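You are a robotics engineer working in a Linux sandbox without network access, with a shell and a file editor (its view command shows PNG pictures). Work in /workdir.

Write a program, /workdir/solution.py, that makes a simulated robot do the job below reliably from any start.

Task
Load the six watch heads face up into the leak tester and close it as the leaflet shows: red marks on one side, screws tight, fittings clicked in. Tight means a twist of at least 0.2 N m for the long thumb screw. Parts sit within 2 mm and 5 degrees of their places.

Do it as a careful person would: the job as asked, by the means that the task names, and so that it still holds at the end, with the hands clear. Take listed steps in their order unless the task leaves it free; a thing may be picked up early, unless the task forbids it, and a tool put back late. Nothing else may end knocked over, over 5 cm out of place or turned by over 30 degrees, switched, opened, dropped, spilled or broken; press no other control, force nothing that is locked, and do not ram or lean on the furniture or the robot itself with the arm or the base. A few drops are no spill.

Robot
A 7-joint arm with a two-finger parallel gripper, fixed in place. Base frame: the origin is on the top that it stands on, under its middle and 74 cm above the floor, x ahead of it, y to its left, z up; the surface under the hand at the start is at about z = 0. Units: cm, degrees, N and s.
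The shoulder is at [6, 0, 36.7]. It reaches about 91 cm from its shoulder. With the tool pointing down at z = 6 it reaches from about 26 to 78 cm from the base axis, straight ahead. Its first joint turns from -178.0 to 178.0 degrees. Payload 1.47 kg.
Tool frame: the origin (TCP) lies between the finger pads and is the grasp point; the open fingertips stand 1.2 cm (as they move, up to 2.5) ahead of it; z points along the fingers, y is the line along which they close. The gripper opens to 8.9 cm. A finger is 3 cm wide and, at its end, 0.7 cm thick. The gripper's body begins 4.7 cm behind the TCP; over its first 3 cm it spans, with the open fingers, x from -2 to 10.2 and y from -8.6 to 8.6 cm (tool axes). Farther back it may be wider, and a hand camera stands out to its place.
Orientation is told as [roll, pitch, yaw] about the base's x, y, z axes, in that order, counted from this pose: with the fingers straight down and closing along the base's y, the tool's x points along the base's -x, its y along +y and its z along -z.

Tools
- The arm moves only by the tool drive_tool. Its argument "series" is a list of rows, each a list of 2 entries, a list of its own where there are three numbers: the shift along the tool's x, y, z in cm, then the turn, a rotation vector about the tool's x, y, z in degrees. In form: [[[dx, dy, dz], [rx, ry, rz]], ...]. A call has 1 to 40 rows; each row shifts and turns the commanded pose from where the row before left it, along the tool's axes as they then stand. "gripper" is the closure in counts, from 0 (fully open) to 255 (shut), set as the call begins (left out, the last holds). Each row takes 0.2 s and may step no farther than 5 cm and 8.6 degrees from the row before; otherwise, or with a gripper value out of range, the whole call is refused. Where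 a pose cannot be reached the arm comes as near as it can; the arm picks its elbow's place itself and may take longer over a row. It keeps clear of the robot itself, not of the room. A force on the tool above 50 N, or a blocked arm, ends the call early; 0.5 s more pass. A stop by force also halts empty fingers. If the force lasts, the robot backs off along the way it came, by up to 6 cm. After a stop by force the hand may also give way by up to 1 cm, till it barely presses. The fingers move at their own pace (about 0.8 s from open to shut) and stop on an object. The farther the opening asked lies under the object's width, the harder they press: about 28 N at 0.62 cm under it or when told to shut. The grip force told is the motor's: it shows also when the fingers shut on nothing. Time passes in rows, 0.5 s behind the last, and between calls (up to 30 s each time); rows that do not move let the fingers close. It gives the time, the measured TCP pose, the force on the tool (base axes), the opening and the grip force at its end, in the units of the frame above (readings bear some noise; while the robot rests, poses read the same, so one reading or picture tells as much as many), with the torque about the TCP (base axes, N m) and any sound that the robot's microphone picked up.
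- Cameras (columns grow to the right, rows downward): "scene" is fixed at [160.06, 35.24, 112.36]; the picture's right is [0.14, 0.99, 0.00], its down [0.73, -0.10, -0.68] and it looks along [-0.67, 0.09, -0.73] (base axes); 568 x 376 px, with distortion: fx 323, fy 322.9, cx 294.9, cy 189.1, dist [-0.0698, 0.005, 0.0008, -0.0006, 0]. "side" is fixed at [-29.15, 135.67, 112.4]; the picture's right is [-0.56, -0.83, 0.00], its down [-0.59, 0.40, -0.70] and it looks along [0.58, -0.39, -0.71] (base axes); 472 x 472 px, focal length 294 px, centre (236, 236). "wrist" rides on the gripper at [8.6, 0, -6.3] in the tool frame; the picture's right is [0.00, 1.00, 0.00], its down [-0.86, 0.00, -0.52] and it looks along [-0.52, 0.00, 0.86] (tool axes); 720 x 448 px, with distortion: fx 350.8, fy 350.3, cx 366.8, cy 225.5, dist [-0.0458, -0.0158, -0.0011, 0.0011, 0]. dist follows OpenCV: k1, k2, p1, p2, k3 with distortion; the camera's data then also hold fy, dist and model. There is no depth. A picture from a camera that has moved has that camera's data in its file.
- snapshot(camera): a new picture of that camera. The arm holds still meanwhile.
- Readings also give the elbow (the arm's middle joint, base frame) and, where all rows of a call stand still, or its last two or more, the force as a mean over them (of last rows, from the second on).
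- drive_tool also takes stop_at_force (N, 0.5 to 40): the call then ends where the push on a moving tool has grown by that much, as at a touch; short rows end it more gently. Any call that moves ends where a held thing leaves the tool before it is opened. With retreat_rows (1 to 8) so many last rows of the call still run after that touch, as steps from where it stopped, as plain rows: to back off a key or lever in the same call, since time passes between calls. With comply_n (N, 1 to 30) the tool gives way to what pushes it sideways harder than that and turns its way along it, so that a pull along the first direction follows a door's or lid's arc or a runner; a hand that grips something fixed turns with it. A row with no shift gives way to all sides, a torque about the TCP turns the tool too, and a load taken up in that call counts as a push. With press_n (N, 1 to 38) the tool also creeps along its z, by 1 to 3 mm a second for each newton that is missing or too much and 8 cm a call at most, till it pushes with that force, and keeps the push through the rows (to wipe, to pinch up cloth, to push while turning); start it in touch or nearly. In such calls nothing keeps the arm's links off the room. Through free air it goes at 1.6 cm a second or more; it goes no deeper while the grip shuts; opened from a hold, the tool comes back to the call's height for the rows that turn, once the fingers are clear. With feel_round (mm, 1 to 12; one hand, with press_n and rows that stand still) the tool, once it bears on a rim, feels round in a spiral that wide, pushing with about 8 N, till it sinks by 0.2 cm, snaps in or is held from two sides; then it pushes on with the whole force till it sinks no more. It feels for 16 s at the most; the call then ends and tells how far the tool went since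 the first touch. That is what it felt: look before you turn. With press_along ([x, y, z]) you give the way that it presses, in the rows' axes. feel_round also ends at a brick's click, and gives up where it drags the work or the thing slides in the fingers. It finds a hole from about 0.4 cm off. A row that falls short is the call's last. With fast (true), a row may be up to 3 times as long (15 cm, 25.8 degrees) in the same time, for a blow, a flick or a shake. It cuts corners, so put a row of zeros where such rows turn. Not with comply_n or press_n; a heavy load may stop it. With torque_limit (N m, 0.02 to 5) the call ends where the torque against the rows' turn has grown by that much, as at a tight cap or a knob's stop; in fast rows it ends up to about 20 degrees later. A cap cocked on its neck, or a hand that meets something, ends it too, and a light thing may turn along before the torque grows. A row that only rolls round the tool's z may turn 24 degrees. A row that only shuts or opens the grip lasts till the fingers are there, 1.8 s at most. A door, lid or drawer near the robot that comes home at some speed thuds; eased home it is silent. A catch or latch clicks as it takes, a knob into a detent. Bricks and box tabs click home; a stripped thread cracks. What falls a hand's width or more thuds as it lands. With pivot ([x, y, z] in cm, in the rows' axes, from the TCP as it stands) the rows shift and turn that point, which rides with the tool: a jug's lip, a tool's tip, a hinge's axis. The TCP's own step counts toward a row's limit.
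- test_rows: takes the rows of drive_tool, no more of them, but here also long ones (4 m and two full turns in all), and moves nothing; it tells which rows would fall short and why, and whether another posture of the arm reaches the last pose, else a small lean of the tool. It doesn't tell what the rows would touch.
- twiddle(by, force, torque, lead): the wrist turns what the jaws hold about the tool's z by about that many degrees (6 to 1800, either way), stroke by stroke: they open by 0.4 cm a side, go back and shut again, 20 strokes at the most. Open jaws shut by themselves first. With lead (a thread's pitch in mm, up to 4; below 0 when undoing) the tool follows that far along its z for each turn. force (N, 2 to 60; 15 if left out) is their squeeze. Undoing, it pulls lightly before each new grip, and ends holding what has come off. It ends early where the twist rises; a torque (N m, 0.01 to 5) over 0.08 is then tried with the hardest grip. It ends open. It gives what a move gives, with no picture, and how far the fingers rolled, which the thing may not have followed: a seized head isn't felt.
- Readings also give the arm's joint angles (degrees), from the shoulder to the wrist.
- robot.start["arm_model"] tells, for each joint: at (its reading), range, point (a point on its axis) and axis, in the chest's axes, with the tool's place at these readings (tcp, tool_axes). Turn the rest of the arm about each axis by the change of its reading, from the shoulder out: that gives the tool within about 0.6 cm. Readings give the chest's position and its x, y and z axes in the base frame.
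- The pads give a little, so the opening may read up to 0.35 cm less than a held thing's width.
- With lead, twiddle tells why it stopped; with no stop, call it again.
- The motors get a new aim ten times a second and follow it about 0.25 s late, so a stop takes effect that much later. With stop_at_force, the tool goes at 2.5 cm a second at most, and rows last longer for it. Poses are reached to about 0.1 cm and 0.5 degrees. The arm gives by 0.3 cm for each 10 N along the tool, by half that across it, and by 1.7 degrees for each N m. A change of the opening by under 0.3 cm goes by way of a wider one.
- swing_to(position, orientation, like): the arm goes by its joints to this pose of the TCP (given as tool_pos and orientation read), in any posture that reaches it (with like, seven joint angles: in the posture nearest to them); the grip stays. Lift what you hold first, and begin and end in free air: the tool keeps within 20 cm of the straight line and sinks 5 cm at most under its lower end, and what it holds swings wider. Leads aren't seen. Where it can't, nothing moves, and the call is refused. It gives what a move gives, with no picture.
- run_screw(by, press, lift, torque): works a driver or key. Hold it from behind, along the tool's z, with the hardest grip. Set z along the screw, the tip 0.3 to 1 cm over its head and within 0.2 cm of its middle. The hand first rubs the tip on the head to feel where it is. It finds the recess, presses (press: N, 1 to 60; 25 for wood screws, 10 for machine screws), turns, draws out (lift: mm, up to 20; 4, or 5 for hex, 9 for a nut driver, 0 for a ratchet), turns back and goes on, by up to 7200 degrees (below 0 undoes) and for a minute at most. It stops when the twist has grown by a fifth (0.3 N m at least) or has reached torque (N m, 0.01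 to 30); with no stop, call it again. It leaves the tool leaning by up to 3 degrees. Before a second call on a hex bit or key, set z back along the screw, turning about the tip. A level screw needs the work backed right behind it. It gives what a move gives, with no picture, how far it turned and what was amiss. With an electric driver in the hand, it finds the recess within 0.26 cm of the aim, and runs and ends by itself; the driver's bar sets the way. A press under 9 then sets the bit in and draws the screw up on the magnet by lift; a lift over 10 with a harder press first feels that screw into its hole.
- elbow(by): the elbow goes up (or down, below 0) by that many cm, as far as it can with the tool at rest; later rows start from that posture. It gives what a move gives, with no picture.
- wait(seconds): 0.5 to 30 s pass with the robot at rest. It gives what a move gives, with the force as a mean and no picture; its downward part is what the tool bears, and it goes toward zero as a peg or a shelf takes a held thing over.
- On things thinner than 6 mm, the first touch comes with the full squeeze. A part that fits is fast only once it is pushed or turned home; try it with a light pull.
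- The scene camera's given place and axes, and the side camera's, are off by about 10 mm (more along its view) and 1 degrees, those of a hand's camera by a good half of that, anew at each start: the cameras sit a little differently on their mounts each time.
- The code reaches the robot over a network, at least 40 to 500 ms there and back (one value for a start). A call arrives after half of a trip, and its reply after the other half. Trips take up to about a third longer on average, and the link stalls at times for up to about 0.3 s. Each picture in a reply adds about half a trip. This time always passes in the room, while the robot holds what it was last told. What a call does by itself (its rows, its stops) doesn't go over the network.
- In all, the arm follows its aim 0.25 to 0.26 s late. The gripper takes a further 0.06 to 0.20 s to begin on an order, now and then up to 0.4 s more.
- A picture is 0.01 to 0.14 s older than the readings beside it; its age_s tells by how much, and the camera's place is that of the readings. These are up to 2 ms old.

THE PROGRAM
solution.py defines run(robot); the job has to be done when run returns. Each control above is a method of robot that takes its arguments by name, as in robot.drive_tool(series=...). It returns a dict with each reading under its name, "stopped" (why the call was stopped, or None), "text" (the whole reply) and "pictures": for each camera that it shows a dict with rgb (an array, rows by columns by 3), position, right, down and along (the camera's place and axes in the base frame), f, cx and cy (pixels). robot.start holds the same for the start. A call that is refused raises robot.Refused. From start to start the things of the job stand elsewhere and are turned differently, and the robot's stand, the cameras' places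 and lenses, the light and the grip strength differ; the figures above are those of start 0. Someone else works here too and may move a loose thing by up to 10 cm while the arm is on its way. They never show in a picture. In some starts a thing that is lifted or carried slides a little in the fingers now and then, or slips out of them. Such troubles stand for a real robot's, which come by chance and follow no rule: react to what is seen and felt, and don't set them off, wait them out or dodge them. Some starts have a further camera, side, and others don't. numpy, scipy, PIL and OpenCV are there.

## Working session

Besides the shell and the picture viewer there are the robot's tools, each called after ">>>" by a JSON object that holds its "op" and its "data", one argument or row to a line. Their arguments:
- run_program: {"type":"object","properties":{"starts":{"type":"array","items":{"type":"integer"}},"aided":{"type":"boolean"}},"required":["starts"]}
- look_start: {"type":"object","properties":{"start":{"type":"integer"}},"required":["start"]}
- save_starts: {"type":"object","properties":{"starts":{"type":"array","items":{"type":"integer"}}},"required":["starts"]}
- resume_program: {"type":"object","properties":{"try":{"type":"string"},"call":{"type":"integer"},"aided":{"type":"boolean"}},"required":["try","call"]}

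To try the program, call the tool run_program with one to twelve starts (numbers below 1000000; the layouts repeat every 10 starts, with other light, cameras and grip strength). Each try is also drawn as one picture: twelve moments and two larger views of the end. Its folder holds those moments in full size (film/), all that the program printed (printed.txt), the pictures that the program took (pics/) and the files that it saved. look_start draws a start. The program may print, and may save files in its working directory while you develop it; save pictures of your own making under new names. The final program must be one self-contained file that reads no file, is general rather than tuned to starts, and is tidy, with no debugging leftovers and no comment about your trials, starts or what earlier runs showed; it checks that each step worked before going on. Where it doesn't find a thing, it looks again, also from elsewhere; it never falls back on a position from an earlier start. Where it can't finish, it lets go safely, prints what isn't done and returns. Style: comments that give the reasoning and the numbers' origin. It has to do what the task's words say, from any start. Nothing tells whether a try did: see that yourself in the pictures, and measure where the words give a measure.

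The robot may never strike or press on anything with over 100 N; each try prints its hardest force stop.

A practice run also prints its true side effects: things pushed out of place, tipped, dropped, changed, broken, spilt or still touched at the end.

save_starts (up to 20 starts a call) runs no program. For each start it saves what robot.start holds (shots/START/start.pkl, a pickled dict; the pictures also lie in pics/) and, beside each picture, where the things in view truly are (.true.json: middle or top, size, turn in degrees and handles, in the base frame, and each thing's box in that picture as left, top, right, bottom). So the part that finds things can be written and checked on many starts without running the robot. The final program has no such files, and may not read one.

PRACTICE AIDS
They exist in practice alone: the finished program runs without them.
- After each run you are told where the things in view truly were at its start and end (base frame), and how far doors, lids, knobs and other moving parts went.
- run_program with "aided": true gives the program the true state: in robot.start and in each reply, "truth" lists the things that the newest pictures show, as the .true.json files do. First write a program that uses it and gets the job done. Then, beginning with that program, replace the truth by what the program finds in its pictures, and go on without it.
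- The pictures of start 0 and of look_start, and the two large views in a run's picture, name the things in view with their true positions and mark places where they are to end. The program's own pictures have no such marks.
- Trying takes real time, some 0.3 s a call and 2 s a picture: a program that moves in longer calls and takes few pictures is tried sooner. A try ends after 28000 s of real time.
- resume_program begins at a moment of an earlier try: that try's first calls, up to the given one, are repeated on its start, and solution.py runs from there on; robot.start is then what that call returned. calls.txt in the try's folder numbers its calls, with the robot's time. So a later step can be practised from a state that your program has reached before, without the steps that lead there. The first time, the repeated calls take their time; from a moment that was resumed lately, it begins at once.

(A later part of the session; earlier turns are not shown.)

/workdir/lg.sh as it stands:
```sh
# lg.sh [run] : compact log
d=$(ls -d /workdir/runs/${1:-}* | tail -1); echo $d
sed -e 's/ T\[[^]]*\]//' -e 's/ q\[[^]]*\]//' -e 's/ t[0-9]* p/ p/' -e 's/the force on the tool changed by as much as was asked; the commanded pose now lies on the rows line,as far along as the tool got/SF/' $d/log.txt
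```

```bash
cd /workdir && for r in 038_start102 038_start107; do echo == $r; sh lg.sh $r | awk '/DROP/{p=1} /STEP 7/{p=0} p' | grep -vE "elbow|snap$" | cut -c1-170 | head -75; done
```

```text
== 038_start102
# DROP thumb screw
109 drive {n1,g152} p[28.99,-41.5,14.36] o[0.0,0.7,120.6] F[-0.4,0.2,-1.0] w3.59 
110 drive {n3} p[28.99,-41.39,22.32] o[0.0,0.7,120.6] F[-0.2,0.7,1.0] w3.59 
111 drive {n1,g255} p[29.0,-41.4,22.33] o[0.0,0.7,120.6] F[-0.4,-0.2,-0.3] w0.0 
# SLIP thumb screw [array([ 28.91, -41.34,   0.  ])]
# LOST thumb screw
112 drive {n1,g147} p[29.0,-41.4,22.33] o[0.0,0.7,120.6] F[0.6,0.9,0.1] w3.8 
113 drive {n3} p[29.02,-41.59,24.75] o[0.0,0.7,120.6] F[-0.1,-0.4,0.2] w3.8 
114 drive {n2} p[28.98,-41.6,28.89] o[0.0,0.7,120.6] F[-0.5,0.1,-0.5] w3.8 
115 drive {n1,g0} p[28.99,-41.61,28.88] o[0.0,0.7,120.6] F[0.8,-0.1,0.5] w8.87 
116 drive {n8} p[28.02,-40.92,17.02] o[0.2,15.1,153.8] F[0.5,0.0,-0.5] w8.87 
#T long thumb screw [28.8, -41.5, 5.3] yaw -26.0 tilt 3 z [1.7, 8.9]
118 drive {n12} p[28.88,-40.28,17.06] o[0.2,14.8,84.0] F[-0.3,0.8,-0.5] w8.87 
# seat thumb screw <[ 28.96 -41.57   1.81] y0.7 l0.0 m0.89 n100> 0.74
121 drive {n12} p[29.8,-41.94,18.6] o[-0.4,15.2,154.0] F[0.4,0.3,-0.5] w8.87 
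123 drive {n12} p[28.71,-42.51,18.55] o[-0.2,14.8,84.1] F[-0.2,-0.5,-0.3] w8.87 
# hunt thumb screw [ 28.91 -41.34   0.  ] <[ 28.72 -41.57   1.8 ] y0.0 l2.1 m0.95 n102> <[ 28.75 -41.58   1.8 ] y0.0 l1.9 m0.95 n101> <[ 28.69 -41.55   1.8 ] y0.0 l2.4 m0
126 drive {n12} p[28.27,-41.36,17.96] o[-0.2,15.2,153.8] F[-0.3,0.0,-0.5] w8.87 
128 drive {n12} p[28.74,-41.07,17.97] o[-0.2,15.0,83.9] F[0.4,0.0,-0.1] w8.87 
# closer <[ 28.65 -41.4    1.74] y0.0 l3.0 m0.94 n96>
# plan thumb screw 5.44 [-61.06  47.46   9.82   0.     0.    21.06]
131 drive {n11} p[29.08,-41.48,15.9] o[-0.2,-0.1,139.9] F[-0.4,-0.4,-0.1] w8.87 
# spot thumb screw <[ 28.96 -41.52   1.74] y0.0 l0.0 m0.83 n53> [-0.    0.01  0.  ]
133 drive {n1,g147} p[29.07,-41.47,15.89] o[-0.2,-0.1,139.9] F[0.7,0.1,0.4] w3.76 
134 drive {n1,sf6} p[29.24,-41.49,12.29] o[-0.3,-0.1,139.9] F[0.6,-0.7,0.2] w3.76 
135 drive {n7,sf6} p[29.15,-41.52,9.84] o[-0.2,-0.1,139.8] F[0.1,-0.4,-0.6] w3.76 
136 drive {n1,g255} p[29.13,-41.52,9.84] o[-0.2,-0.1,139.8] F[0.1,-0.1,0.5] w2.61 
137 drive {n11,sf4} p[29.07,-41.56,10.81] o[-0.2,-0.1,139.8] F[-0.4,0.5,0.1] w2.61 
138 drive {n8} p[29.13,-41.54,17.84] o[-0.3,-0.1,139.8] F[0.4,-0.4,-1.1] w2.61 
139 drive {n6} p[29.0,-41.52,16.82] o[0.0,-0.3,120.3] F[-0.3,-0.5,-0.1] w2.61 
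#T long thumb screw [28.7, -41.2, 12.3] yaw -44.0 tilt 3 z [8.7, 16.0]
# held <[ 28.95 -41.56   8.95] y-19.5 l0.7 m0.54 n83> [-0.11  0.09  0.23] [0.   0.96 0.  ]
# spot lid <[ 34.03 -35.91   5.6 ] y-0.2 l0.0 m0.99 n152> [-0.13  0.03  0.  ]
141 drive {n1} p[29.11,-41.49,16.55] o[0.1,-1.4,120.3] F[0.3,0.5,-0.6] w2.61 
142 drive {n1} p[29.02,-41.53,16.58] o[0.1,-1.4,120.3] F[-1.0,-0.3,0.0] w2.61 
143 drive {n3} p[29.06,-41.56,15.39] o[0.1,-1.4,120.3] F[-0.8,0.8,-1.4] w2.61 
144 drive {n1} p[29.07,-41.46,15.52] o[0.1,-1.4,120.4] F[-0.3,-0.5,0.5] w2.61 
145 drive {n1} p[29.06,-41.46,15.5] o[0.1,-1.4,120.3] F[-0.2,0.2,-0.6] w2.61 
146 drive {n1} p[29.07,-41.46,15.51] o[0.1,-1.4,120.3] F[0.2,0.1,-0.4] w2.61 
# sink [0.06 0.07 1.64]
147 drive {n21,sf4} p[28.97,-41.55,15.24] o[0.1,-1.4,120.3] F[0.3,0.0,0.2] w2.61 stopped in row 6: SF
# sink [-0.04 -0.02  1.37]
148 drive {n18,sf4} p[28.96,-41.42,15.24] o[0.1,-1.4,120.4] F[0.1,-0.5,0.9] w2.61 stopped in row 4: SF
# sink [-0.05  0.11  1.37]
#T long thumb screw [28.6, -41.1, 10.8] yaw -44.0 tilt 5 z [7.1, 14.4]
# held <[ 28.79 -41.3    7.39] y-19.5 l0.9 m0.66 n83> [0.08 0.02 0.  ] [-0.   -0.76  0.  ]
150 drive {n1} p[28.86,-41.47,15.49] o[0.1,-1.4,120.3] F[0.9,-0.2,-0.3] w2.61 
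151 drive {n1} p[29.0,-41.41,15.44] o[-0.2,-0.7,120.3] F[1.1,0.4,-0.1] w2.61 
# sink [0.01 0.12 1.57]
152 drive {n20,sf4} p[29.06,-41.49,15.22] o[-0.2,-0.7,120.3] F[0.2,-0.7,0.5] w2.61 stopped in row 4: SF
# sink [0.07 0.04 1.35]
153 drive {n18,sf4} p[29.06,-41.51,15.22] o[-0.2,-0.7,120.3] F[0.4,0.7,0.1] w2.61 stopped in row 3: SF
# sink [0.07 0.02 1.35]
#T long thumb screw [28.8, -41.1, 10.7] yaw -44.0 tilt 5 z [7.1, 14.4]
# held <[ 28.86 -41.22   7.37] y-19.5 l2.2 m0.69 n81> [0.2  0.01 0.  ] [-0.   -1.81  0.  ]
155 drive {n1} p[29.07,-41.5,15.41] o[-0.2,-0.7,120.3] F[0.1,0.1,0.7] w2.61 
156 drive {n1} p[29.21,-41.45,15.5] o[0.0,1.1,120.4] F[-0.5,-0.7,-1.2] w2.61 
157 drive {n1} p[29.06,-41.35,15.5] o[0.0,1.1,120.3] F[0.3,-0.7,0.6] w2.61 
158 drive {n1} p[29.19,-41.48,15.51] o[0.0,1.1,120.3] F[0.5,-1.0,0.1] w2.61 
159 drive {n1} p[29.15,-41.43,15.46] o[0.0,1.1,120.3] F[-0.2,0.7,-0.6] w2.61 
# sink [0.16 0.04 1.58]
160 drive {n20,sf4} p[29.14,-41.39,15.25] o[0.0,1.1,120.3] F[-0.7,-0.3,1.8] w2.57 stopped in row 6: SF
# sink [0.15 0.08 1.37]
161 drive {n18,sf4} p[29.08,-41.45,15.25] o[0.0,1.1,120.3] F[0.2,0.0,0.9] w2.57 stopped in row 4: SF
# sink [0.09 0.02 1.37]
# held <[ 28.87 -41.18   7.38] y-19.6 l2.6 m0.85 n78> [ 0.25 -0.03 -0.  ] [-0.   -2.28 -0.  ]
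163 drive {n1} p[29.06,-41.33,15.41] o[0.1,1.1,120.3] F[0.2,-0.4,0.9] w2.57 
164 drive {n1} p[29.04,-41.18,15.42] o[-0.1,3.3,120.3] F[-1.1,-0.4,-0.3] w2.57 
165 drive {n1} p[28.9,-41.32,15.4] o[-0.1,3.3,120.3] F[-0.2,-1.0,-0.4] w2.57 
166 drive {n1} p[28.92,-41.21,15.51] o[-0.1,3.3,120.3] F[-0.4,0.7,-0.9] w2.57 
# sink [-0.01  0.24  1.62]
167 drive {n21,sf4} p[28.95,-41.24,15.25] o[-0.1,3.3,120.3] F[-0.8,-0.4,1.5] w2.57 stopped in row 6: SF
# sink [0.02 0.21 1.36]
168 drive {n18,sf4} p[28.96,-41.26,15.25] o[-0.1,3.3,120.3] F[-0.5,0.5,1.0] w2.57 stopped in row 3: SF
# sink [0.03 0.19 1.36]
== 038_start107
# DROP thumb screw
113 drive {n1,g152} p[51.52,7.29,15.43] o[-0.4,0.5,-174.2] F[0.6,-1.0,-0.7] w3.64 
114 drive {n3} p[51.5,7.4,23.53] o[-0.5,0.6,-174.2] F[0.0,0.5,0.2] w3.64 
115 drive {n1,g255} p[51.54,7.34,23.49] o[-0.4,0.5,-174.2] F[-0.5,-0.7,0.4] w0.0 
# SLIP thumb screw [array([51.69,  7.41,  0.  ])]
# LOST thumb screw
116 drive {n1,g147} p[51.54,7.34,23.48] o[-0.4,0.5,-174.2] F[0.0,-0.3,0.0] w3.79 
117 drive {n3} p[51.42,7.39,26.02] o[-0.4,0.6,-174.2] F[0.1,0.2,-0.6] w3.79 
118 drive {n2} p[51.36,7.47,29.95] o[-0.4,0.6,-174.2] F[0.1,0.1,-0.5] w3.79 
119 drive {n1,g0} p[51.41,7.47,29.98] o[-0.4,0.5,-174.2] F[0.3,0.1,-0.3] w8.89 
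120 drive {n9} p[50.76,6.47,16.82] o[0.1,15.0,-136.1] F[0.5,0.0,-0.5] w8.89 
#T long thumb screw [54.8, 7.0, 0.8] yaw -166.0 tilt 80 z [-1.5, 3.2]
122 drive {n12} p[50.47,7.69,17.18] o[0.1,15.0,154.3] F[0.3,0.2,-0.6] w8.89 
# seat thumb screw <[51.59  7.54  3.89] y135.7 l0.0 m0.13 n101> 0.11
125 drive {n12} p[52.5,8.06,18.75] o[-0.1,14.9,-135.8] F[0.3,-0.5,-0.1] w8.89 
127 drive {n12} p[52.69,6.93,18.64] o[-0.2,15.0,154.2] F[0.4,1.0,1.2] w8.89 
# hunt thumb screw [51.69  7.41  0.  ] <[53.59 10.25  0.23] y-69.0 l80.1 m0.93 n280> <[53.59 10.25  0.24] y-69.0 l80.2 m0.93 n280>
130 drive {n12} p[54.42,6.78,13.67] o[0.1,14.8,-136.5] F[0.4,0.9,-0.1] w8.89 
132 drive {n12} p[54.36,7.4,13.68] o[0.0,15.1,153.4] F[-0.3,1.6,0.8] w8.89 
# tumbled <[53.58 10.25  0.23] y-68.8 l79.5 m0.93 n275>
# plan thumb screw 48.62 [  3.79  50.38   3.15  -0.    40.   107.44]
135 drive {n21} p[56.26,3.27,9.26] o[0.3,39.9,-68.5] F[0.0,-0.2,-0.7] w8.89 
# spot thumb screw <[53.56 10.23  0.23] y-69.1 l79.5 m0.94 n142> [-0.02 -0.02  0.  ]
138 drive {n1,g147} p[56.29,3.34,9.23] o[0.1,39.9,-68.5] F[0.2,0.5,-0.7] w3.79 
139 drive {n1,sf6} p[56.21,3.35,5.65] o[0.1,39.9,-68.9] F[0.1,-0.1,0.6] w3.79 
140 drive {n7,sf6} p[56.23,3.31,3.17] o[0.1,39.9,-68.9] F[-0.3,0.0,-0.3] w3.79 
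141 drive {n1,g255} p[56.22,3.28,3.15] o[0.1,39.9,-69.0] F[-0.2,-0.2,-0.3] w2.57 
142 drive {n8} p[56.21,3.28,10.23] o[0.1,39.9,-69.0] F[-0.9,-0.1,0.0] w2.57 
143 drive {n19} p[52.85,7.91,16.62] o[0.0,-39.5,-154.0] F[0.0,-0.6,-0.1] w2.57 
#T long thumb screw [51.5, 7.2, 12.3] yaw 82.0 tilt 1 z [8.7, 15.9]
# held <[51.52  7.28  8.83] y-154.0 l0.0 m0.28 n109> [-0.   -0.01  0.06] [0. 0. 0.]
# spot lid <[43.82  7.13  5.6 ] y135.7 l0.0 m0.96 n194> [-0.04 -0.08  0.  ]
145 drive {n1} p[52.86,7.91,16.63] o[0.0,-39.4,-153.9] F[-0.5,-0.5,-0.5] w2.57 
146 drive {n3} p[52.78,7.98,15.44] o[0.0,-39.5,-154.0] F[0.1,0.8,0.3] w2.57 
147 drive {n1} p[52.78,7.97,15.46] o[0.0,-39.4,-154.0] F[-0.2,0.0,-0.5] w2.57 
148 drive {n1} p[52.88,7.9,15.41] o[0.0,-39.5,-154.0] F[-0.5,0.3,-0.5] w2.57 
149 drive {n1} p[52.89,7.92,15.42] o[0.0,-39.4,-154.0] F[0.5,0.3,-0.1] w2.57 
# sink [ 0.06 -0.04  1.56]
150 drive {n20,sf4} p[52.8,7.94,13.49] o[0.0,-39.5,-154.0] F[-0.2,-1.0,-0.8] w2.57 
# sink [-0.04 -0.02 -0.36]
151 drive {n6} p[52.78,7.75,10.65] o[0.0,-39.4,-154.0] F[0.2,-0.7,-0.9] w2.57 
152 drive {n1} p[52.76,7.79,10.64] o[0.0,-39.4,-154.0] F[-0.3,0.3,0.5] w2.57 
153 drive {n1} p[52.82,7.74,10.64] o[0.0,-39.5,-154.0] F[-0.1,1.0,-0.5] w2.57 
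154 drive {n1} p[52.83,7.78,10.66] o[0.0,-39.4,-154.0] F[-0.3,-0.2,-0.6] w2.57 
155 drive {n1,g147} p[52.83,7.78,10.66] o[0.0,-39.4,-154.0] F[0.6,0.2,0.7] w3.76 
156 drive {n3} p[52.67,7.7,13.0] o[0.0,-39.5,-154.0] F[0.9,-0.7,0.5] w3.76 
157 drive {n2} p[52.76,7.83,17.04] o[0.0,-39.4,-153.9] F[-1.0,0.1,0.2] w3.76 
158 drive {n1,g0} p[52.79,7.8,17.05] o[0.0,-39.4,-154.0] F[0.2,-0.1,-1.3] w8.83 
#T long thumb screw [51.5, 7.1, 5.8] yaw 82.0 tilt 0 z [2.3, 9.4]
# spot lid <[43.81  7.12  5.6 ] y135.2 l0.0 m0.97 n213> [-0.05 -0.09  0.  ]
# spot thumb screw <[51.43  7.13  2.26] y-154.8 l0.0 m0.86 n59> [ 0.    0.14 -0.04]
# EMPTY seat
160 drive {n11} p[43.06,13.56,16.85] o[0.2,14.9,-123.4] F[0.7,1.1,0.1] w8.83 
162 drive {n12} p[42.67,15.24,17.27] o[0.0,15.1,166.3] F[-0.5,-0.8,0.5] w8.83 
# seat thumb screw <[44.01 14.92  3.38] y135.2 l0.0 m0.11 n100> 0.09
# plan thumb screw 0.05 [ 63.18  26.61   8.89   0.     0.   -13.18]
164 drive {n12} p[17.94,23.76,15.07] o[-0.1,0.1,-130.1] F[0.9,0.5,-0.4] w8.83 
# spot thumb screw <[18.03 23.79  0.8 ] y-0.0 l0.0 m1.00 n53> [0.02 0.04 0.  ]
166 drive {n1,g147} p[17.95,23.76,15.07] o[-0.1,0.1,-130.2] F[0.7,1.0,-1.2] w3.76 
167 drive {n1,sf6} p[18.08,23.7,11.3] o[-0.1,0.1,-130.1] F[-0.9,0.0,0.6] w3.76 
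168 drive {n7,sf6} p[18.1,23.79,8.74] o[-0.1,0.1,-130.2] F[0.0,-0.8,0.0] w3.76 
169 drive {n1,g255} p[18.09,23.79,8.75] o[-0.1,0.2,-129.7] F[-0.4,0.4,0.8] w2.56 
170 drive {n8} p[18.08,23.7,15.71] o[-0.1,0.2,-129.7] F[-0.5,1.1,-0.6] w2.56 
171 drive {n12} p[43.83,14.86,16.66] o[0.2,0.1,-154.8] F[0.6,-0.6,-0.8] w2.56 
#T long thumb screw [43.8, 14.8, 12.3] yaw 110.0 tilt 1 z [8.7, 15.8]
# held <[43.75 14.78  8.75] y-25.0 l0.7 m0.98 n84> [0.09 0.03 0.02] [-0.   -0.77 -0.  ]
# spot lid <[43.84  7.12  5.6 ] y135.3 l0.0 m0.99 n175> [ 0.03 -0.01  0.  ]
173 drive {n1} p[43.82,14.87,16.66] o[0.2,0.6,-154.8] F[-0.4,0.0,-0.3] w2.56 
174 drive {n1} p[43.84,14.76,16.66] o[0.2,0.6,-154.8] F[0.7,0.4,-0.3] w2.56 
175 drive {n3} p[43.82,14.75,15.48] o[0.2,0.6,-154.8] F[0.1,0.2,0.5] w2.56 
# sink [-0.01 -0.09  1.55]
176 drive {n20,sf4} p[43.78,14.73,13.56] o[0.2,0.6,-154.8] F[-0.4,-0.9,-0.2] w2.56 
# sink [-0.05 -0.11 -0.37]
177 drive {n6} p[43.78,14.74,10.58] o[0.2,0.6,-154.8] F[-0.2,-0.3,0.8] w2.56 
178 drive {n1,g147} p[43.75,14.74,10.68] o[0.2,0.6,-154.8] F[0.6,-1.2,0.2] w3.82 
```

```bash
cd /workdir && ls && cat exfast.py && wc -l src/*.py && cat build.py
```

```text
__pycache__
ba.py
build.py
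dev.py
drop.py
dropbig.py
dropfit.py
e1.py
e10.py
e11.py
e12.py
e13.py
e14.py
e15.py
e16.py
e17.py
e18.py
e19.py
e2.py
e20.py
e3.py
e4.py
e5.py
e6.py
e7.py
e8.py
e9.py
ed.py
ev.sh
ev2.sh
exfast.py
fallen025.pkl
fin.py
lg.sh
lib0.py
lib1.py
meas.py
mk.py
mont.py
p.out
pics
runs
shots
sm.sh
solution.py
src
src_old1
src_old2
src_old3
src_old4
src_old5
src_old6
st1.py
start0
sv.py
t1.py
t10.py
t11.py
t12.py
t13.py
t14.py
t15.py
t16.py
t17.py
t18.py
t19.py
t2.py
t20.py
t21.py
t22.py
t3.py
t4.py
t5.py
t6.py
t7.py
t8.py
t9.py
v

# practice harness: lid parts are let fall right over their holes; clicked fittings are thought lost once
_bring, _let_go, _find = Job.bring, Job.let_go, Job.find_again
def bring(self, goal, entry, holder):
    part = self.held
    goal = _bring(self, goal, entry, holder)
    if holder is self.lid and not getattr(part, 'dropped', 0) and (part.kind is not SCREW or len(self.screws) == 1):
        part.dropped = 1
        self.steer(raised(goal, entry + 0.3)); self.sink(raised(goal, entry - 0.3), 0.1)
        note('DROP', part.kind.name)
        self.arm.fingers(GRIPS[part.kind].width + 1); self.arm.rise(8); self.arm.fingers(0); self.check_held()
    return goal
def let_go(self, frame, holder, within):
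    part = self.held
    view = _let_go(self, frame, holder, within)
    if part.kind in (PUMP, VALVE, GAUGE): raise Lost(part, [frame[:3, 3]])
    return view
_next = Job.next_part
def next_part(self, kind):
    part = _next(self, kind)
    if kind in (PUMP, VALVE, GAUGE) or kind is SCREW and len(self.screws) == 2:
        seat = {PUMP: (4, 0, 1.85), VALVE: (-4, 0, 1.85), GAUGE: (0, 0, 2.3), SCREW: (*CORNERS[2], 2.75 - CLOSED)}[kind]
        note('EMPTY seat'); _hunt, self.hunt = self.hunt, lambda *a: None
        self.find_again(part, self.lid.frame @ pose(seat), []); del self.hunt
    return part
Job.bring, Job.let_go, Job.next_part = bring, let_go, next_part
_steps = Job.steps
Job.steps = lambda self: [(n, f if k not in (2, 3) else (lambda: None)) for k, (n, f) in enumerate(_steps(self))]
Job.tighten = lambda self: [self.drive_screw(n, 2900) for n in (0, 1)]
   77 src/devtail.py
   14 src/final_run.py
  159 src/p1_base.py
  329 src/p2_vision.py
  220 src/p3_parts.py
  265 src/p4_arm.py
  300 src/p5_bench.py
  270 src/p6_job.py
  282 src/p7_job.py
 1916 total
"""build.py [final] [stop=K] [state=runs/X/stateKK.pkl] [exp=file.py]"""
import sys,glob,base64,pickle
a=dict(x.split('=') if '=' in x else (x,1) for x in sys.argv[1:])
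s=''.join(open(f).read() for f in sorted(glob.glob('/workdir/src/p[0-9]*.py')))
if 'final' in a:
    import re
    s=re.sub(r'\n *note\(.*\)(?=\n)','',s)+open('/workdir/src/final_run.py').read()
else:
    s+=open('/workdir/src/devtail.py').read()
    st=''
    if 'state' in a:
        bs=[open(f,'rb').read() for f in a['state'].split(',')]; st=','.join(base64.b64encode(b).decode() for b in bs); print('resume at call',[(pickle.loads(b)['n'],pickle.loads(b)['last']['time']) for b in bs])
    s+=f"STATE={st!r}\nSTOP={a.get('stop',99)}\n"
    if 'exp' in a: s+=open(a['exp']).read()
compile(s,'solution.py','exec')
open('/workdir/solution.py','w').write(s)
```

```bash
cd /workdir && cat src/p7_job.py
```

```text
# ----------------------------------------------------------------------------------------
# The job
# ----------------------------------------------------------------------------------------

CLOSED = FLOOR + TUBE_HEIGHT - LID_UNDER        # the height of the lid's foot on the tube
SCREW_START, SCREW_SEAT = 2.3, 1.7              # a screw tip's height before and after turning
SCREW_LENGTH = 7.1                              # with its head
LEAD = 0.1                                      # an M6 thread's advance in a turn
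TIGHT = 0.3                                     # N m: the 0.2 asked for, and half as much again


class Job(Handler):
    def __init__(self, robot):
        super().__init__(robot)
        self.loaded = []                        # (head, seat) in the rack that is on top
        self.screws = []                        # in the order of CORNERS

    @property
    def lid(self):
        return self.of_kind(LID)[0]

    def next_part(self, kind):
        loose = [part for part in self.of_kind(kind) if not part.fitted]
        return min(loose, key=lambda part: apart(part.frame, self.base.frame))

    def install(self, part, holder, seat, insert):
        """Takes a part and has `insert` put it on its seat, a pose in the holder's frame.
        What slips, or what someone has moved, is looked for, and the step begins anew.
        A falling rack or tube can strike the heads, so they are seen to before it hides them."""
        struck = False
        for _ in range(9):
            try:
                goal, grasps = holder.frame @ seat, self.grasps(part)
                cost, grasp = self.plan(part, goal, grasps)
                note("plan", part.kind.name, cost, grasp is not None and polar(grasp))
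                if part.tumbled and (cost > TOUCH or part.shunned):
                    self.turn_over(part, grasps)
                    continue
                self.take(part, grasp)
                if holder is self.lid and apart(part.frame, goal) < 1 and self.sits_fast(1):
                    note("FAST", part.kind.name)
                    part.fitted = True          # its thread or its catch has it already
                    self.release(part.kind)
                    return part
                self.lift()
                if struck:
                    self.park()
                    self.settle_heads()
                    struck = False
                    continue
                insert(goal)
                return part
            except Lost as lost:
                note("LOST", lost.part.kind.name)
                if lost.part is holder:
                    self.put_back()
                    self.follow_tester(holder)
                else:
                    struck |= bool(self.loaded and self.held and part.kind in (RACK, TUBE))
                    self.release(part.kind)
                    part.frame, part.fitted = self.find_again(part, goal, lost.places), False
        raise Trouble(f"the {part.kind.name} keeps getting away")

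    def find_again(self, part, goal, places):
        """The frame of a lost part. A slim one that has dropped into its hole or socket shows
        too little of itself for a search, so it is first looked for just there."""
        kind = part.kind
        if kind in (SCREW, PUMP, VALVE, GAUGE) and not part.shunned:
            views = self.views_of(carry(goal, UP * kind.rings[0] / 2), 20)
            fit = Fit(kind.outline, goal, views, LEVEL + HEIGHT, blockers=self.blockers(part))
            note("seat", kind.name, fit, fit.score)
            if fit.score > SURE and np.linalg.norm((fit.frame - goal)[:3, 3] * (3, 3, 1)) < 1:
                return fit.frame
        return self.hunt(kind, places, part)

    def follow_tester(self, holder, frame=None):
        """Takes the tester's new place from the frame of its base or its lid, which is hunted
        for if none is given. All that sits in it went along."""
        if frame is None:
            frame = self.hunt(holder.kind, [holder.frame[:3, 3]], holder)
        frame = upright((*frame[:2, 3], holder.frame[2, 3]), yaw_of(frame))
        shift = frame @ inverse(holder.frame)
        for part in [self.base] + [part for part in self.parts if part.fitted]:
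            part.frame = shift @ part.frame

    def stack(self, part, seat, entry):
        """Sets a part on the base or on what stands there already."""
        def insert(goal):
            goal = self.bring(goal, entry, self.base)
            # A head that hangs on its pocket's rim mostly drops in once it is let go.
            if part.kind is HEAD:
                self.enter(goal, entry, TRIES[:4])
            elif not self.enter(goal, entry):
                raise Trouble(f"the {part.kind.name} does not go on")
            view = self.let_go(goal, self.base, 0.5 if part.kind is HEAD else 0.3)
            if part.kind is not HEAD:           # what follows goes by its true place
                self.spot(part, view)

        return self.install(part, self.base, seat, insert)

    def in_pocket(self, head, seat, views):
        """Whether a head lies face up and flat; on the pocket's rim it would lean by 4 degrees."""
        goal = self.base.frame @ seat
        fit = self.measure(HEAD, goal, views, head)
        note("pocket", fit, fit.frame[:3, 3] - goal[:3, 3])
        return fit.match > SURE and lean_of(fit.frame) < 3 and apart(fit.frame, goal) < 0.3

    def settle_heads(self):
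        """Looks at the heads on top from close up, and sets those anew that are not right."""
        for _ in range(4):
            views = self.views_of(self.base.frame[:3, 3] + UP * self.loaded[0][1][2, 3], 20)
            amiss = [(head, seat) for head, seat in self.loaded
                     if not self.in_pocket(head, seat, views)]
            if not amiss:
                return
            for head, seat in amiss:
                head.frame = self.hunt(HEAD, [head.frame[:3, 3]], head)
                self.stack(head, seat, 0.3)
        raise Trouble("a watch head does not lie flat in its pocket")

    def load_rack(self, level):
        """Puts a rack on its peg, which is 0.7 cm long, and a head in each pocket."""
        rack = self.stack(self.next_part(RACK), pose(UP * level), 0.7)
        seats = [inverse(self.base.frame) @ rack.frame @ pose(pocket) for pocket in POCKETS]
        self.loaded = [(self.stack(self.next_part(HEAD), seat, 0.3), seat) for seat in seats]
        self.settle_heads()

    def put_tube(self):
        """It is lined up before it passes the upper rack, 4 cm over its seat."""
        self.stack(self.next_part(TUBE), pose(UP * FLOOR), 4.0)

    def put_lid(self):
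        """Both frames have the red mark at -x, so the marks come to one side."""
        self.stack(self.lid, pose(UP * CLOSED), LID_UNDER)

    def drop_screw(self, screw, corner):
        """Leads a screw through the lid and lets it go just over its bush: a held screw jerks
        the hand when the thread takes it."""
        loose = SCREW_START + 0.45
        through = CLOSED + LID_TOP - loose      # from the hole's mouth down to there

        def insert(goal):
            goal = self.bring(goal, through, self.lid)
            if not self.enter(raised(goal, through - 1.2), 1.2):
                raise Trouble("a screw does not go through the lid")
            bush = pose(carry(self.base.frame, (*corner, SCREW_START)), goal[:3, :3])
            self.steer(raised(bush, loose - SCREW_START))
            self.let_go(bush, self.lid, 0.3)

        return self.install(screw, self.lid, pose((*corner, loose - CLOSED)), insert)

    def put_screws(self):
        for corner in CORNERS:
            self.screws.append(self.drop_screw(self.next_part(SCREW), corner))

    def feel_height(self, screw):
        """Touches the screw's head from above, and rises again. Turning drags the tester by up
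        to 3 mm, which a picture from one side does not tell from the screw's sinking."""
        arm, start = self.arm, self.arm.aim
        arm.fingers(0.5)
        length = SCREW_LENGTH + fingertip(arm.width)
        arm.rise(screw.frame[2, 3] + length + 0.5 - arm.aim[2, 3], stop_at_force=3)
        arm.rise(SCREW_SEAT + length - 0.5 - arm.aim[2, 3], pace=0.1, stop_at_force=2)
        note("felt", arm.tool[2, 3] - length, arm.force)
        screw.frame = raised(screw.frame, arm.tool[2, 3] - length - screw.frame[2, 3])
        arm.move(start, 1.0, rest=1, gripper=0)

    def twist(self, screw, degrees):
        """Turns a screw in by so many degrees at most. Tells how far the fingers rolled and at
        what torque they stopped, and measures the screw's new height."""
        arm = self.arm
        # Gripped high, so that the fingertips end clear of the lid.
        grasp = GRIPS[SCREW].tool(upright(screw.frame[:3, 3] + UP * 0.4),
                                  azimuth(screw.frame[:3, 3]) + 180, 0)
        self.reach_for(screw, grasp)
        rolled, stop = 0, ""
        while rolled < degrees - 6 and not stop:
            arm.call("twiddle", by=min(degrees - rolled, 1800), lead=10 * LEAD, torque=TIGHT)
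            rolled += max(arm.reply.get("fingers rolled", 0), 1)
            stop = arm.reply["stopped"] or ""
        arm.rise(3, pace=1.0)
        arm.unwind()
        arm.swing(raised(grasp, 6))
        self.feel_height(screw)
        note("lid", self.lid.frame[:3, 3])
        self.follow_tester(self.lid, self.refit(self.lid, self.look()))
        note("TURNED", rolled, stop, screw.frame[2, 3])
        told = [float(number) for number in re.findall(r"([\d.]+) N m", stop)]
        return rolled, TIGHT if "torque asked" in stop else min(told, default=0)

    def drive_screw(self, number, degrees):
        """Turns a screw until it is tight, or by so many degrees if that is less than the six
        turns that it needs. One that spins on its bush without sinking is put in afresh."""
        screw = self.screws[number]
        for enough in (TIGHT, TIGHT, 0.25, 0.22):       # a weak grip may slip short of TIGHT
            before = screw.frame[2, 3]
            try:
                rolled, torque = self.twist(screw, degrees)
            except Lost:
                self.release(SCREW)
                self.follow_tester(self.lid)
                continue
            height = screw.frame[2, 3]
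            if torque >= enough:
                if height > SCREW_SEAT + 0.3:
                    raise Trouble("a screw jams before it is home")
                return
            if degrees - 6 <= rolled and degrees < 2160 and before - height > 0.25:
                return
            if rolled > 1440 and height > SCREW_START - 0.15:
                self.drop_screw(screw, CORNERS[number])
        raise Trouble("a screw does not come tight")

    def tighten(self):
        """Crosswise, and the first only once the one across from it holds the lid level.
        A screw may ease those before it, so these are tried once more."""
        self.drive_screw(0, 1900)
        for number in (1, 0, 2, 3, 1, 0, 2):
            self.drive_screw(number, 2900)

    def press(self, feel):
        """Pushes the held fitting down with 18 N, which overcomes its catch. The arm gives
        0.03 cm for each newton, so rising by that much takes the push off again."""
        arm = self.arm
        arm.call("drive_tool", series=[STILL] * 10, press_n=18,
                 press_along=(-arm.tool[2, :3]).tolist(), **({"feel_round": 3} if feel else {}))
        arm.rise(0.03 * arm.force[2], pace=0.1)
        arm.aim = arm.tool

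    def click_in(self, kind, x, foot, depth):
        """Presses a fitting into the socket at `x` on the lid, where its foot ends at the height
        `foot`, `depth` under the socket's mouth. It is in when it withstands a light pull."""
        arm = self.arm

        def insert(goal):
            goal = self.bring(goal, depth, self.lid)
            for offset in TRIES[:6]:
                arm.sounds.clear()
                self.steer(shifted(goal, offset + UP * (depth + 0.35)))
                self.sink(goal, 0.3)
                for _ in range(2):
                    if "snap" not in arm.sounds:
                        # Feeling round finds the hole, but drags the tester once it is found.
                        self.press(feel=self.over(goal) > 0.3)
                home = "snap" in arm.sounds or self.over(goal) < 0.15
                note("pressed", self.held_frame()[:3, 3] - goal[:3, 3], arm.sounds)
                if self.sits_fast(depth + 0.8) and home:
                    return self.let_go(goal, self.lid, 0.8)
                self.see_in_hand()
            raise Trouble(f"the {kind.name} does not click in")

        self.spot(self.lid, self.look())
        self.install(self.next_part(kind), self.lid, pose((x, 0, foot)), insert)

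    def steps(self):
        """The leaflet's steps. The pump goes into the socket with the black collar and the
        valve into the one with the red collar, beside the red mark."""
        return [("finding the tester", self.find_base),
                ("finding the parts", self.survey),
                ("the lower rack and its three heads", lambda: self.load_rack(FLOOR)),
                ("the upper rack and its three heads", lambda: self.load_rack(FLOOR + RACK_STEP)),
                ("the tube", self.put_tube),
                ("the lid", self.put_lid),
                ("putting in the screws", self.put_screws),
                ("tightening the screws", self.tighten),
                ("the pump", lambda: self.click_in(PUMP, 4, 1.85, 0.75)),
                ("the bleed valve", lambda: self.click_in(VALVE, -4, 1.85, 0.75)),
                ("the gauge", lambda: self.click_in(GAUGE, 0, 2.3, 0.9))]

    def withdraw(self):
        """Leaves nothing in the hand, and the hand clear. A part that cannot be put back is
        lowered until it bears, and let go there."""
        if self.held:
            try:
                self.put_back()
            except Trouble:
                if self.arm.width > 0.2:
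                    self.arm.rise(-self.held_frame()[2, 3], pace=0.3, stop_at_force=4)
                self.release(self.held.kind)
        self.arm.rise(10, rest=1)
```

```bash
cd /workdir && sed -i 's/^Job.tighten = .*/Job.tighten = lambda self: [self.drive_screw(n, d) for n, d in ((0, 1900), (1, 2900), (0, 2900))]/' exfast.py && python3 build.py exp=exfast.py && cat src/devtail.py && cat lg.sh sm.sh && cat src/final_run.py
```

```text
# ---- dev ----
import pickle, base64, traceback, time
np.set_printoptions(suppress=True, precision=2, linewidth=200)
BYNAME = {k.name: k for k in (BASE, RACK, HEAD, TUBE, LID, SCREW, PUMP, VALVE, GAUGE)}
def note(*a):
    def f(x):
        if isinstance(x, Fit): return f'<{x.frame[:3,3]} y{yaw_of(x.frame):.1f} l{lean_of(x.frame):.1f} m{x.match:.2f} n{x.count}>'
        if isinstance(x, float): return f'{x:.2f}'
        return str(x)
    LOG.append('# ' + ' '.join(map(f, a)))
LOG = []; SEEN = {}
class Proxy:
    def __init__(s, r, n=0): s.r = r; s.start = r.start; s.Refused = r.Refused; s.n = n; s.w = r.start.get('grip_width'); s.last = r.start
    def __getattr__(s, name):
        def call(**k):
            rep = getattr(s.r, name)(**k); s.n += 1
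            kk = {a: (len(b) if a == 'series' else b) for a, b in k.items() if a not in ('press_along', 'position', 'orientation', 'like')}
            if name == 'snapshot':
                pickle.dump(dict(pic=rep['pictures'][k['camera']], w=s.w), open(f's{s.n:04d}.pkl', 'wb'))
                LOG.append(f'{s.n} snap')
                tr = rep.get('truth') or []
                for t in (tr['things'] if isinstance(tr, dict) else tr):
                    c = np.r_[t['centre'], (t.get('tilt') or 0) / 10, (t.get('yaw') or 0) * ('screw' in t['name'])]; old = SEEN.setdefault(t['name'], [])
                    if not any(np.linalg.norm(c - o) < 0.15 for o in old) and t.get('tilt') is not None and 'plug' not in t['name']:
                        old.append(c)
                        if s.n > 30 or len(old) > 1 and ('base' in t['name'] or 'board' in t['name']): LOG.append(f"#T {t['name']} {t['centre']} yaw {t.get('yaw')} tilt {t.get('tilt')} z {t.get('foot_top_z')}")
            elif 'tool_pos' in rep:
                s.w = rep['grip_width']; s.last = rep
                extra = [l for l in rep['text'].split('\n') if not l.startswith(('time', 'tool_pos', 'orientation', 'ft_force', 'wrist_torque', 'grip_width', 'finger_force', 'joint angles', 'elbow', 'chest', 'mean force', 'joints allow'))]
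                LOG.append(f"{s.n} {name[:5]} {kk} t{rep['time']:.0f} p{rep['tool_pos']} o{rep['orientation']} F{rep['ft_force']} T{rep['wrist_torque']} w{rep['grip_width']} q{[round(x) for x in rep['joint angles']]} {' | '.join(extra)}".replace("'", '').replace(', ', ',').replace('series: ', 'n').replace('stop_at_force: ', 'sf').replace('gripper: ', 'g').replace('the force on the tool changed by as much as was asked; the commanded pose now lies on the rows line,as far along as the tool got', 'SF').replace('out of reach,approached as far as the arm can', 'OOR'))
            else: LOG.append(f"{s.n} {name} {rep['text']}")
            return rep
        return call
def dump(job, k):
    def plain(v):
        if isinstance(v, Part): return ('PART', id(v), {**v.__dict__, 'kind': v.kind.name})
        if isinstance(v, (list, tuple)): return type(v)(plain(x) for x in v)
        return v
    st = {a: plain(v) for a, v in job.__dict__.items() if a != 'arm'}
    pickle.dump(dict(st=st, aim=job.arm.aim, k=k, n=job.arm.robot.n, last={a: b for a, b in job.arm.robot.last.items() if a not in ('pictures', 'truth')}), open(f'state{k:02d}.pkl', 'wb'))
def restore(job, S):
    seen = {}
    def live(v):
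        if isinstance(v, tuple) and v and isinstance(v[0], str) and v[0] == 'PART':
            if v[1] not in seen:
                p = Part.__new__(Part); p.__dict__.update(v[2]); p.kind = BYNAME[v[2]['kind']]; seen[v[1]] = p
            return seen[v[1]]
        if isinstance(v, (list, tuple)): return type(v)(live(x) for x in v)
        return v
    for a, v in S['st'].items(): setattr(job, a, live(v))
    if 'unknown' not in S['st']: job.unknown = TRAY
    job.arm.aim = S['aim']
def run(robot):
    S = min((pickle.loads(base64.b64decode(s)) for s in STATE.split(',')), key=lambda S: abs(S['last']['time'] - robot.start['time'])) if STATE else None
    if S: robot.start.update({a: b for a, b in S['last'].items() if a not in robot.start})
    job = Job(Proxy(robot, S['n'] if S else 0))
    if S: restore(job, S)
    try:
        steps = job.steps()
        for k in range(S['k'] if S else 0, min(len(steps), STOP)):
            dump(job, k)
            note('=== STEP', k, steps[k][0], 'call', job.arm.robot.n)
            steps[k][1]()
            if k == 1: note('mount', job.mount[:3, 3], turn_vector(job.mount[:3, :3]), 'base', job.base.frame[:3, 3], yaw_of(job.base.frame), [(p.kind.name[-5:], p.frame[:2, 3].round(1).tolist()) for p in job.parts])
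        dump(job, min(len(steps), STOP))
        experiment(job)
        if STOP >= len(steps): job.withdraw(); job.look(); print('ALL DONE', [l for l in LOG if 'LOST' in l or 'SLIP' in l or 'UNTW' in l].__len__())
    except Exception:
        LOG.append(traceback.format_exc()); print(LOG[max(i for i, l in enumerate(LOG) if 'STEP' in l or i == 0)], traceback.format_exc()[-160:])
        try:
            job.look(); job.withdraw(); job.look()
        except Exception: pass
    finally:
        open('log.txt', 'w').write('\n'.join(LOG) + '\n')
def experiment(job): pass
# lg.sh [run] : compact log
d=$(ls -d /workdir/runs/${1:-}* | tail -1); echo $d
sed -e 's/ T\[[^]]*\]//' -e 's/ q\[[^]]*\]//' -e 's/ t[0-9]* p/ p/' -e 's/the force on the tool changed by as much as was asked; the commanded pose now lies on the rows line,as far along as the tool got/SF/' $d/log.txt
# summary of a batch
for d in /workdir/runs/$1*; do echo "== $(basename $d) last: $(grep STEP $d/log.txt | tail -1)"; sh /workdir/lg.sh $(basename $d) | grep -E 'SLIP|LOST|UNTW|closer.*ZZ|leant|passed its limit|blocked|drive.*OOR|thud|crack|Trouble|Error' | sed -e 's/array(//g' | cut -c1-190; done
def run(robot):
    job = Job(robot)
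    steps = job.steps()
    try:
        while steps:
            steps[0][1]()
            steps.pop(0)
    except Exception as trouble:                # whatever it is, the hand has to let go safely
        print(f"Stopped: {trouble}.")
    job.withdraw()
    if steps:
        print("Not done: " + "; ".join(name for name, _ in steps) + ".")
    else:
        print("The leak tester is loaded and closed.")
```

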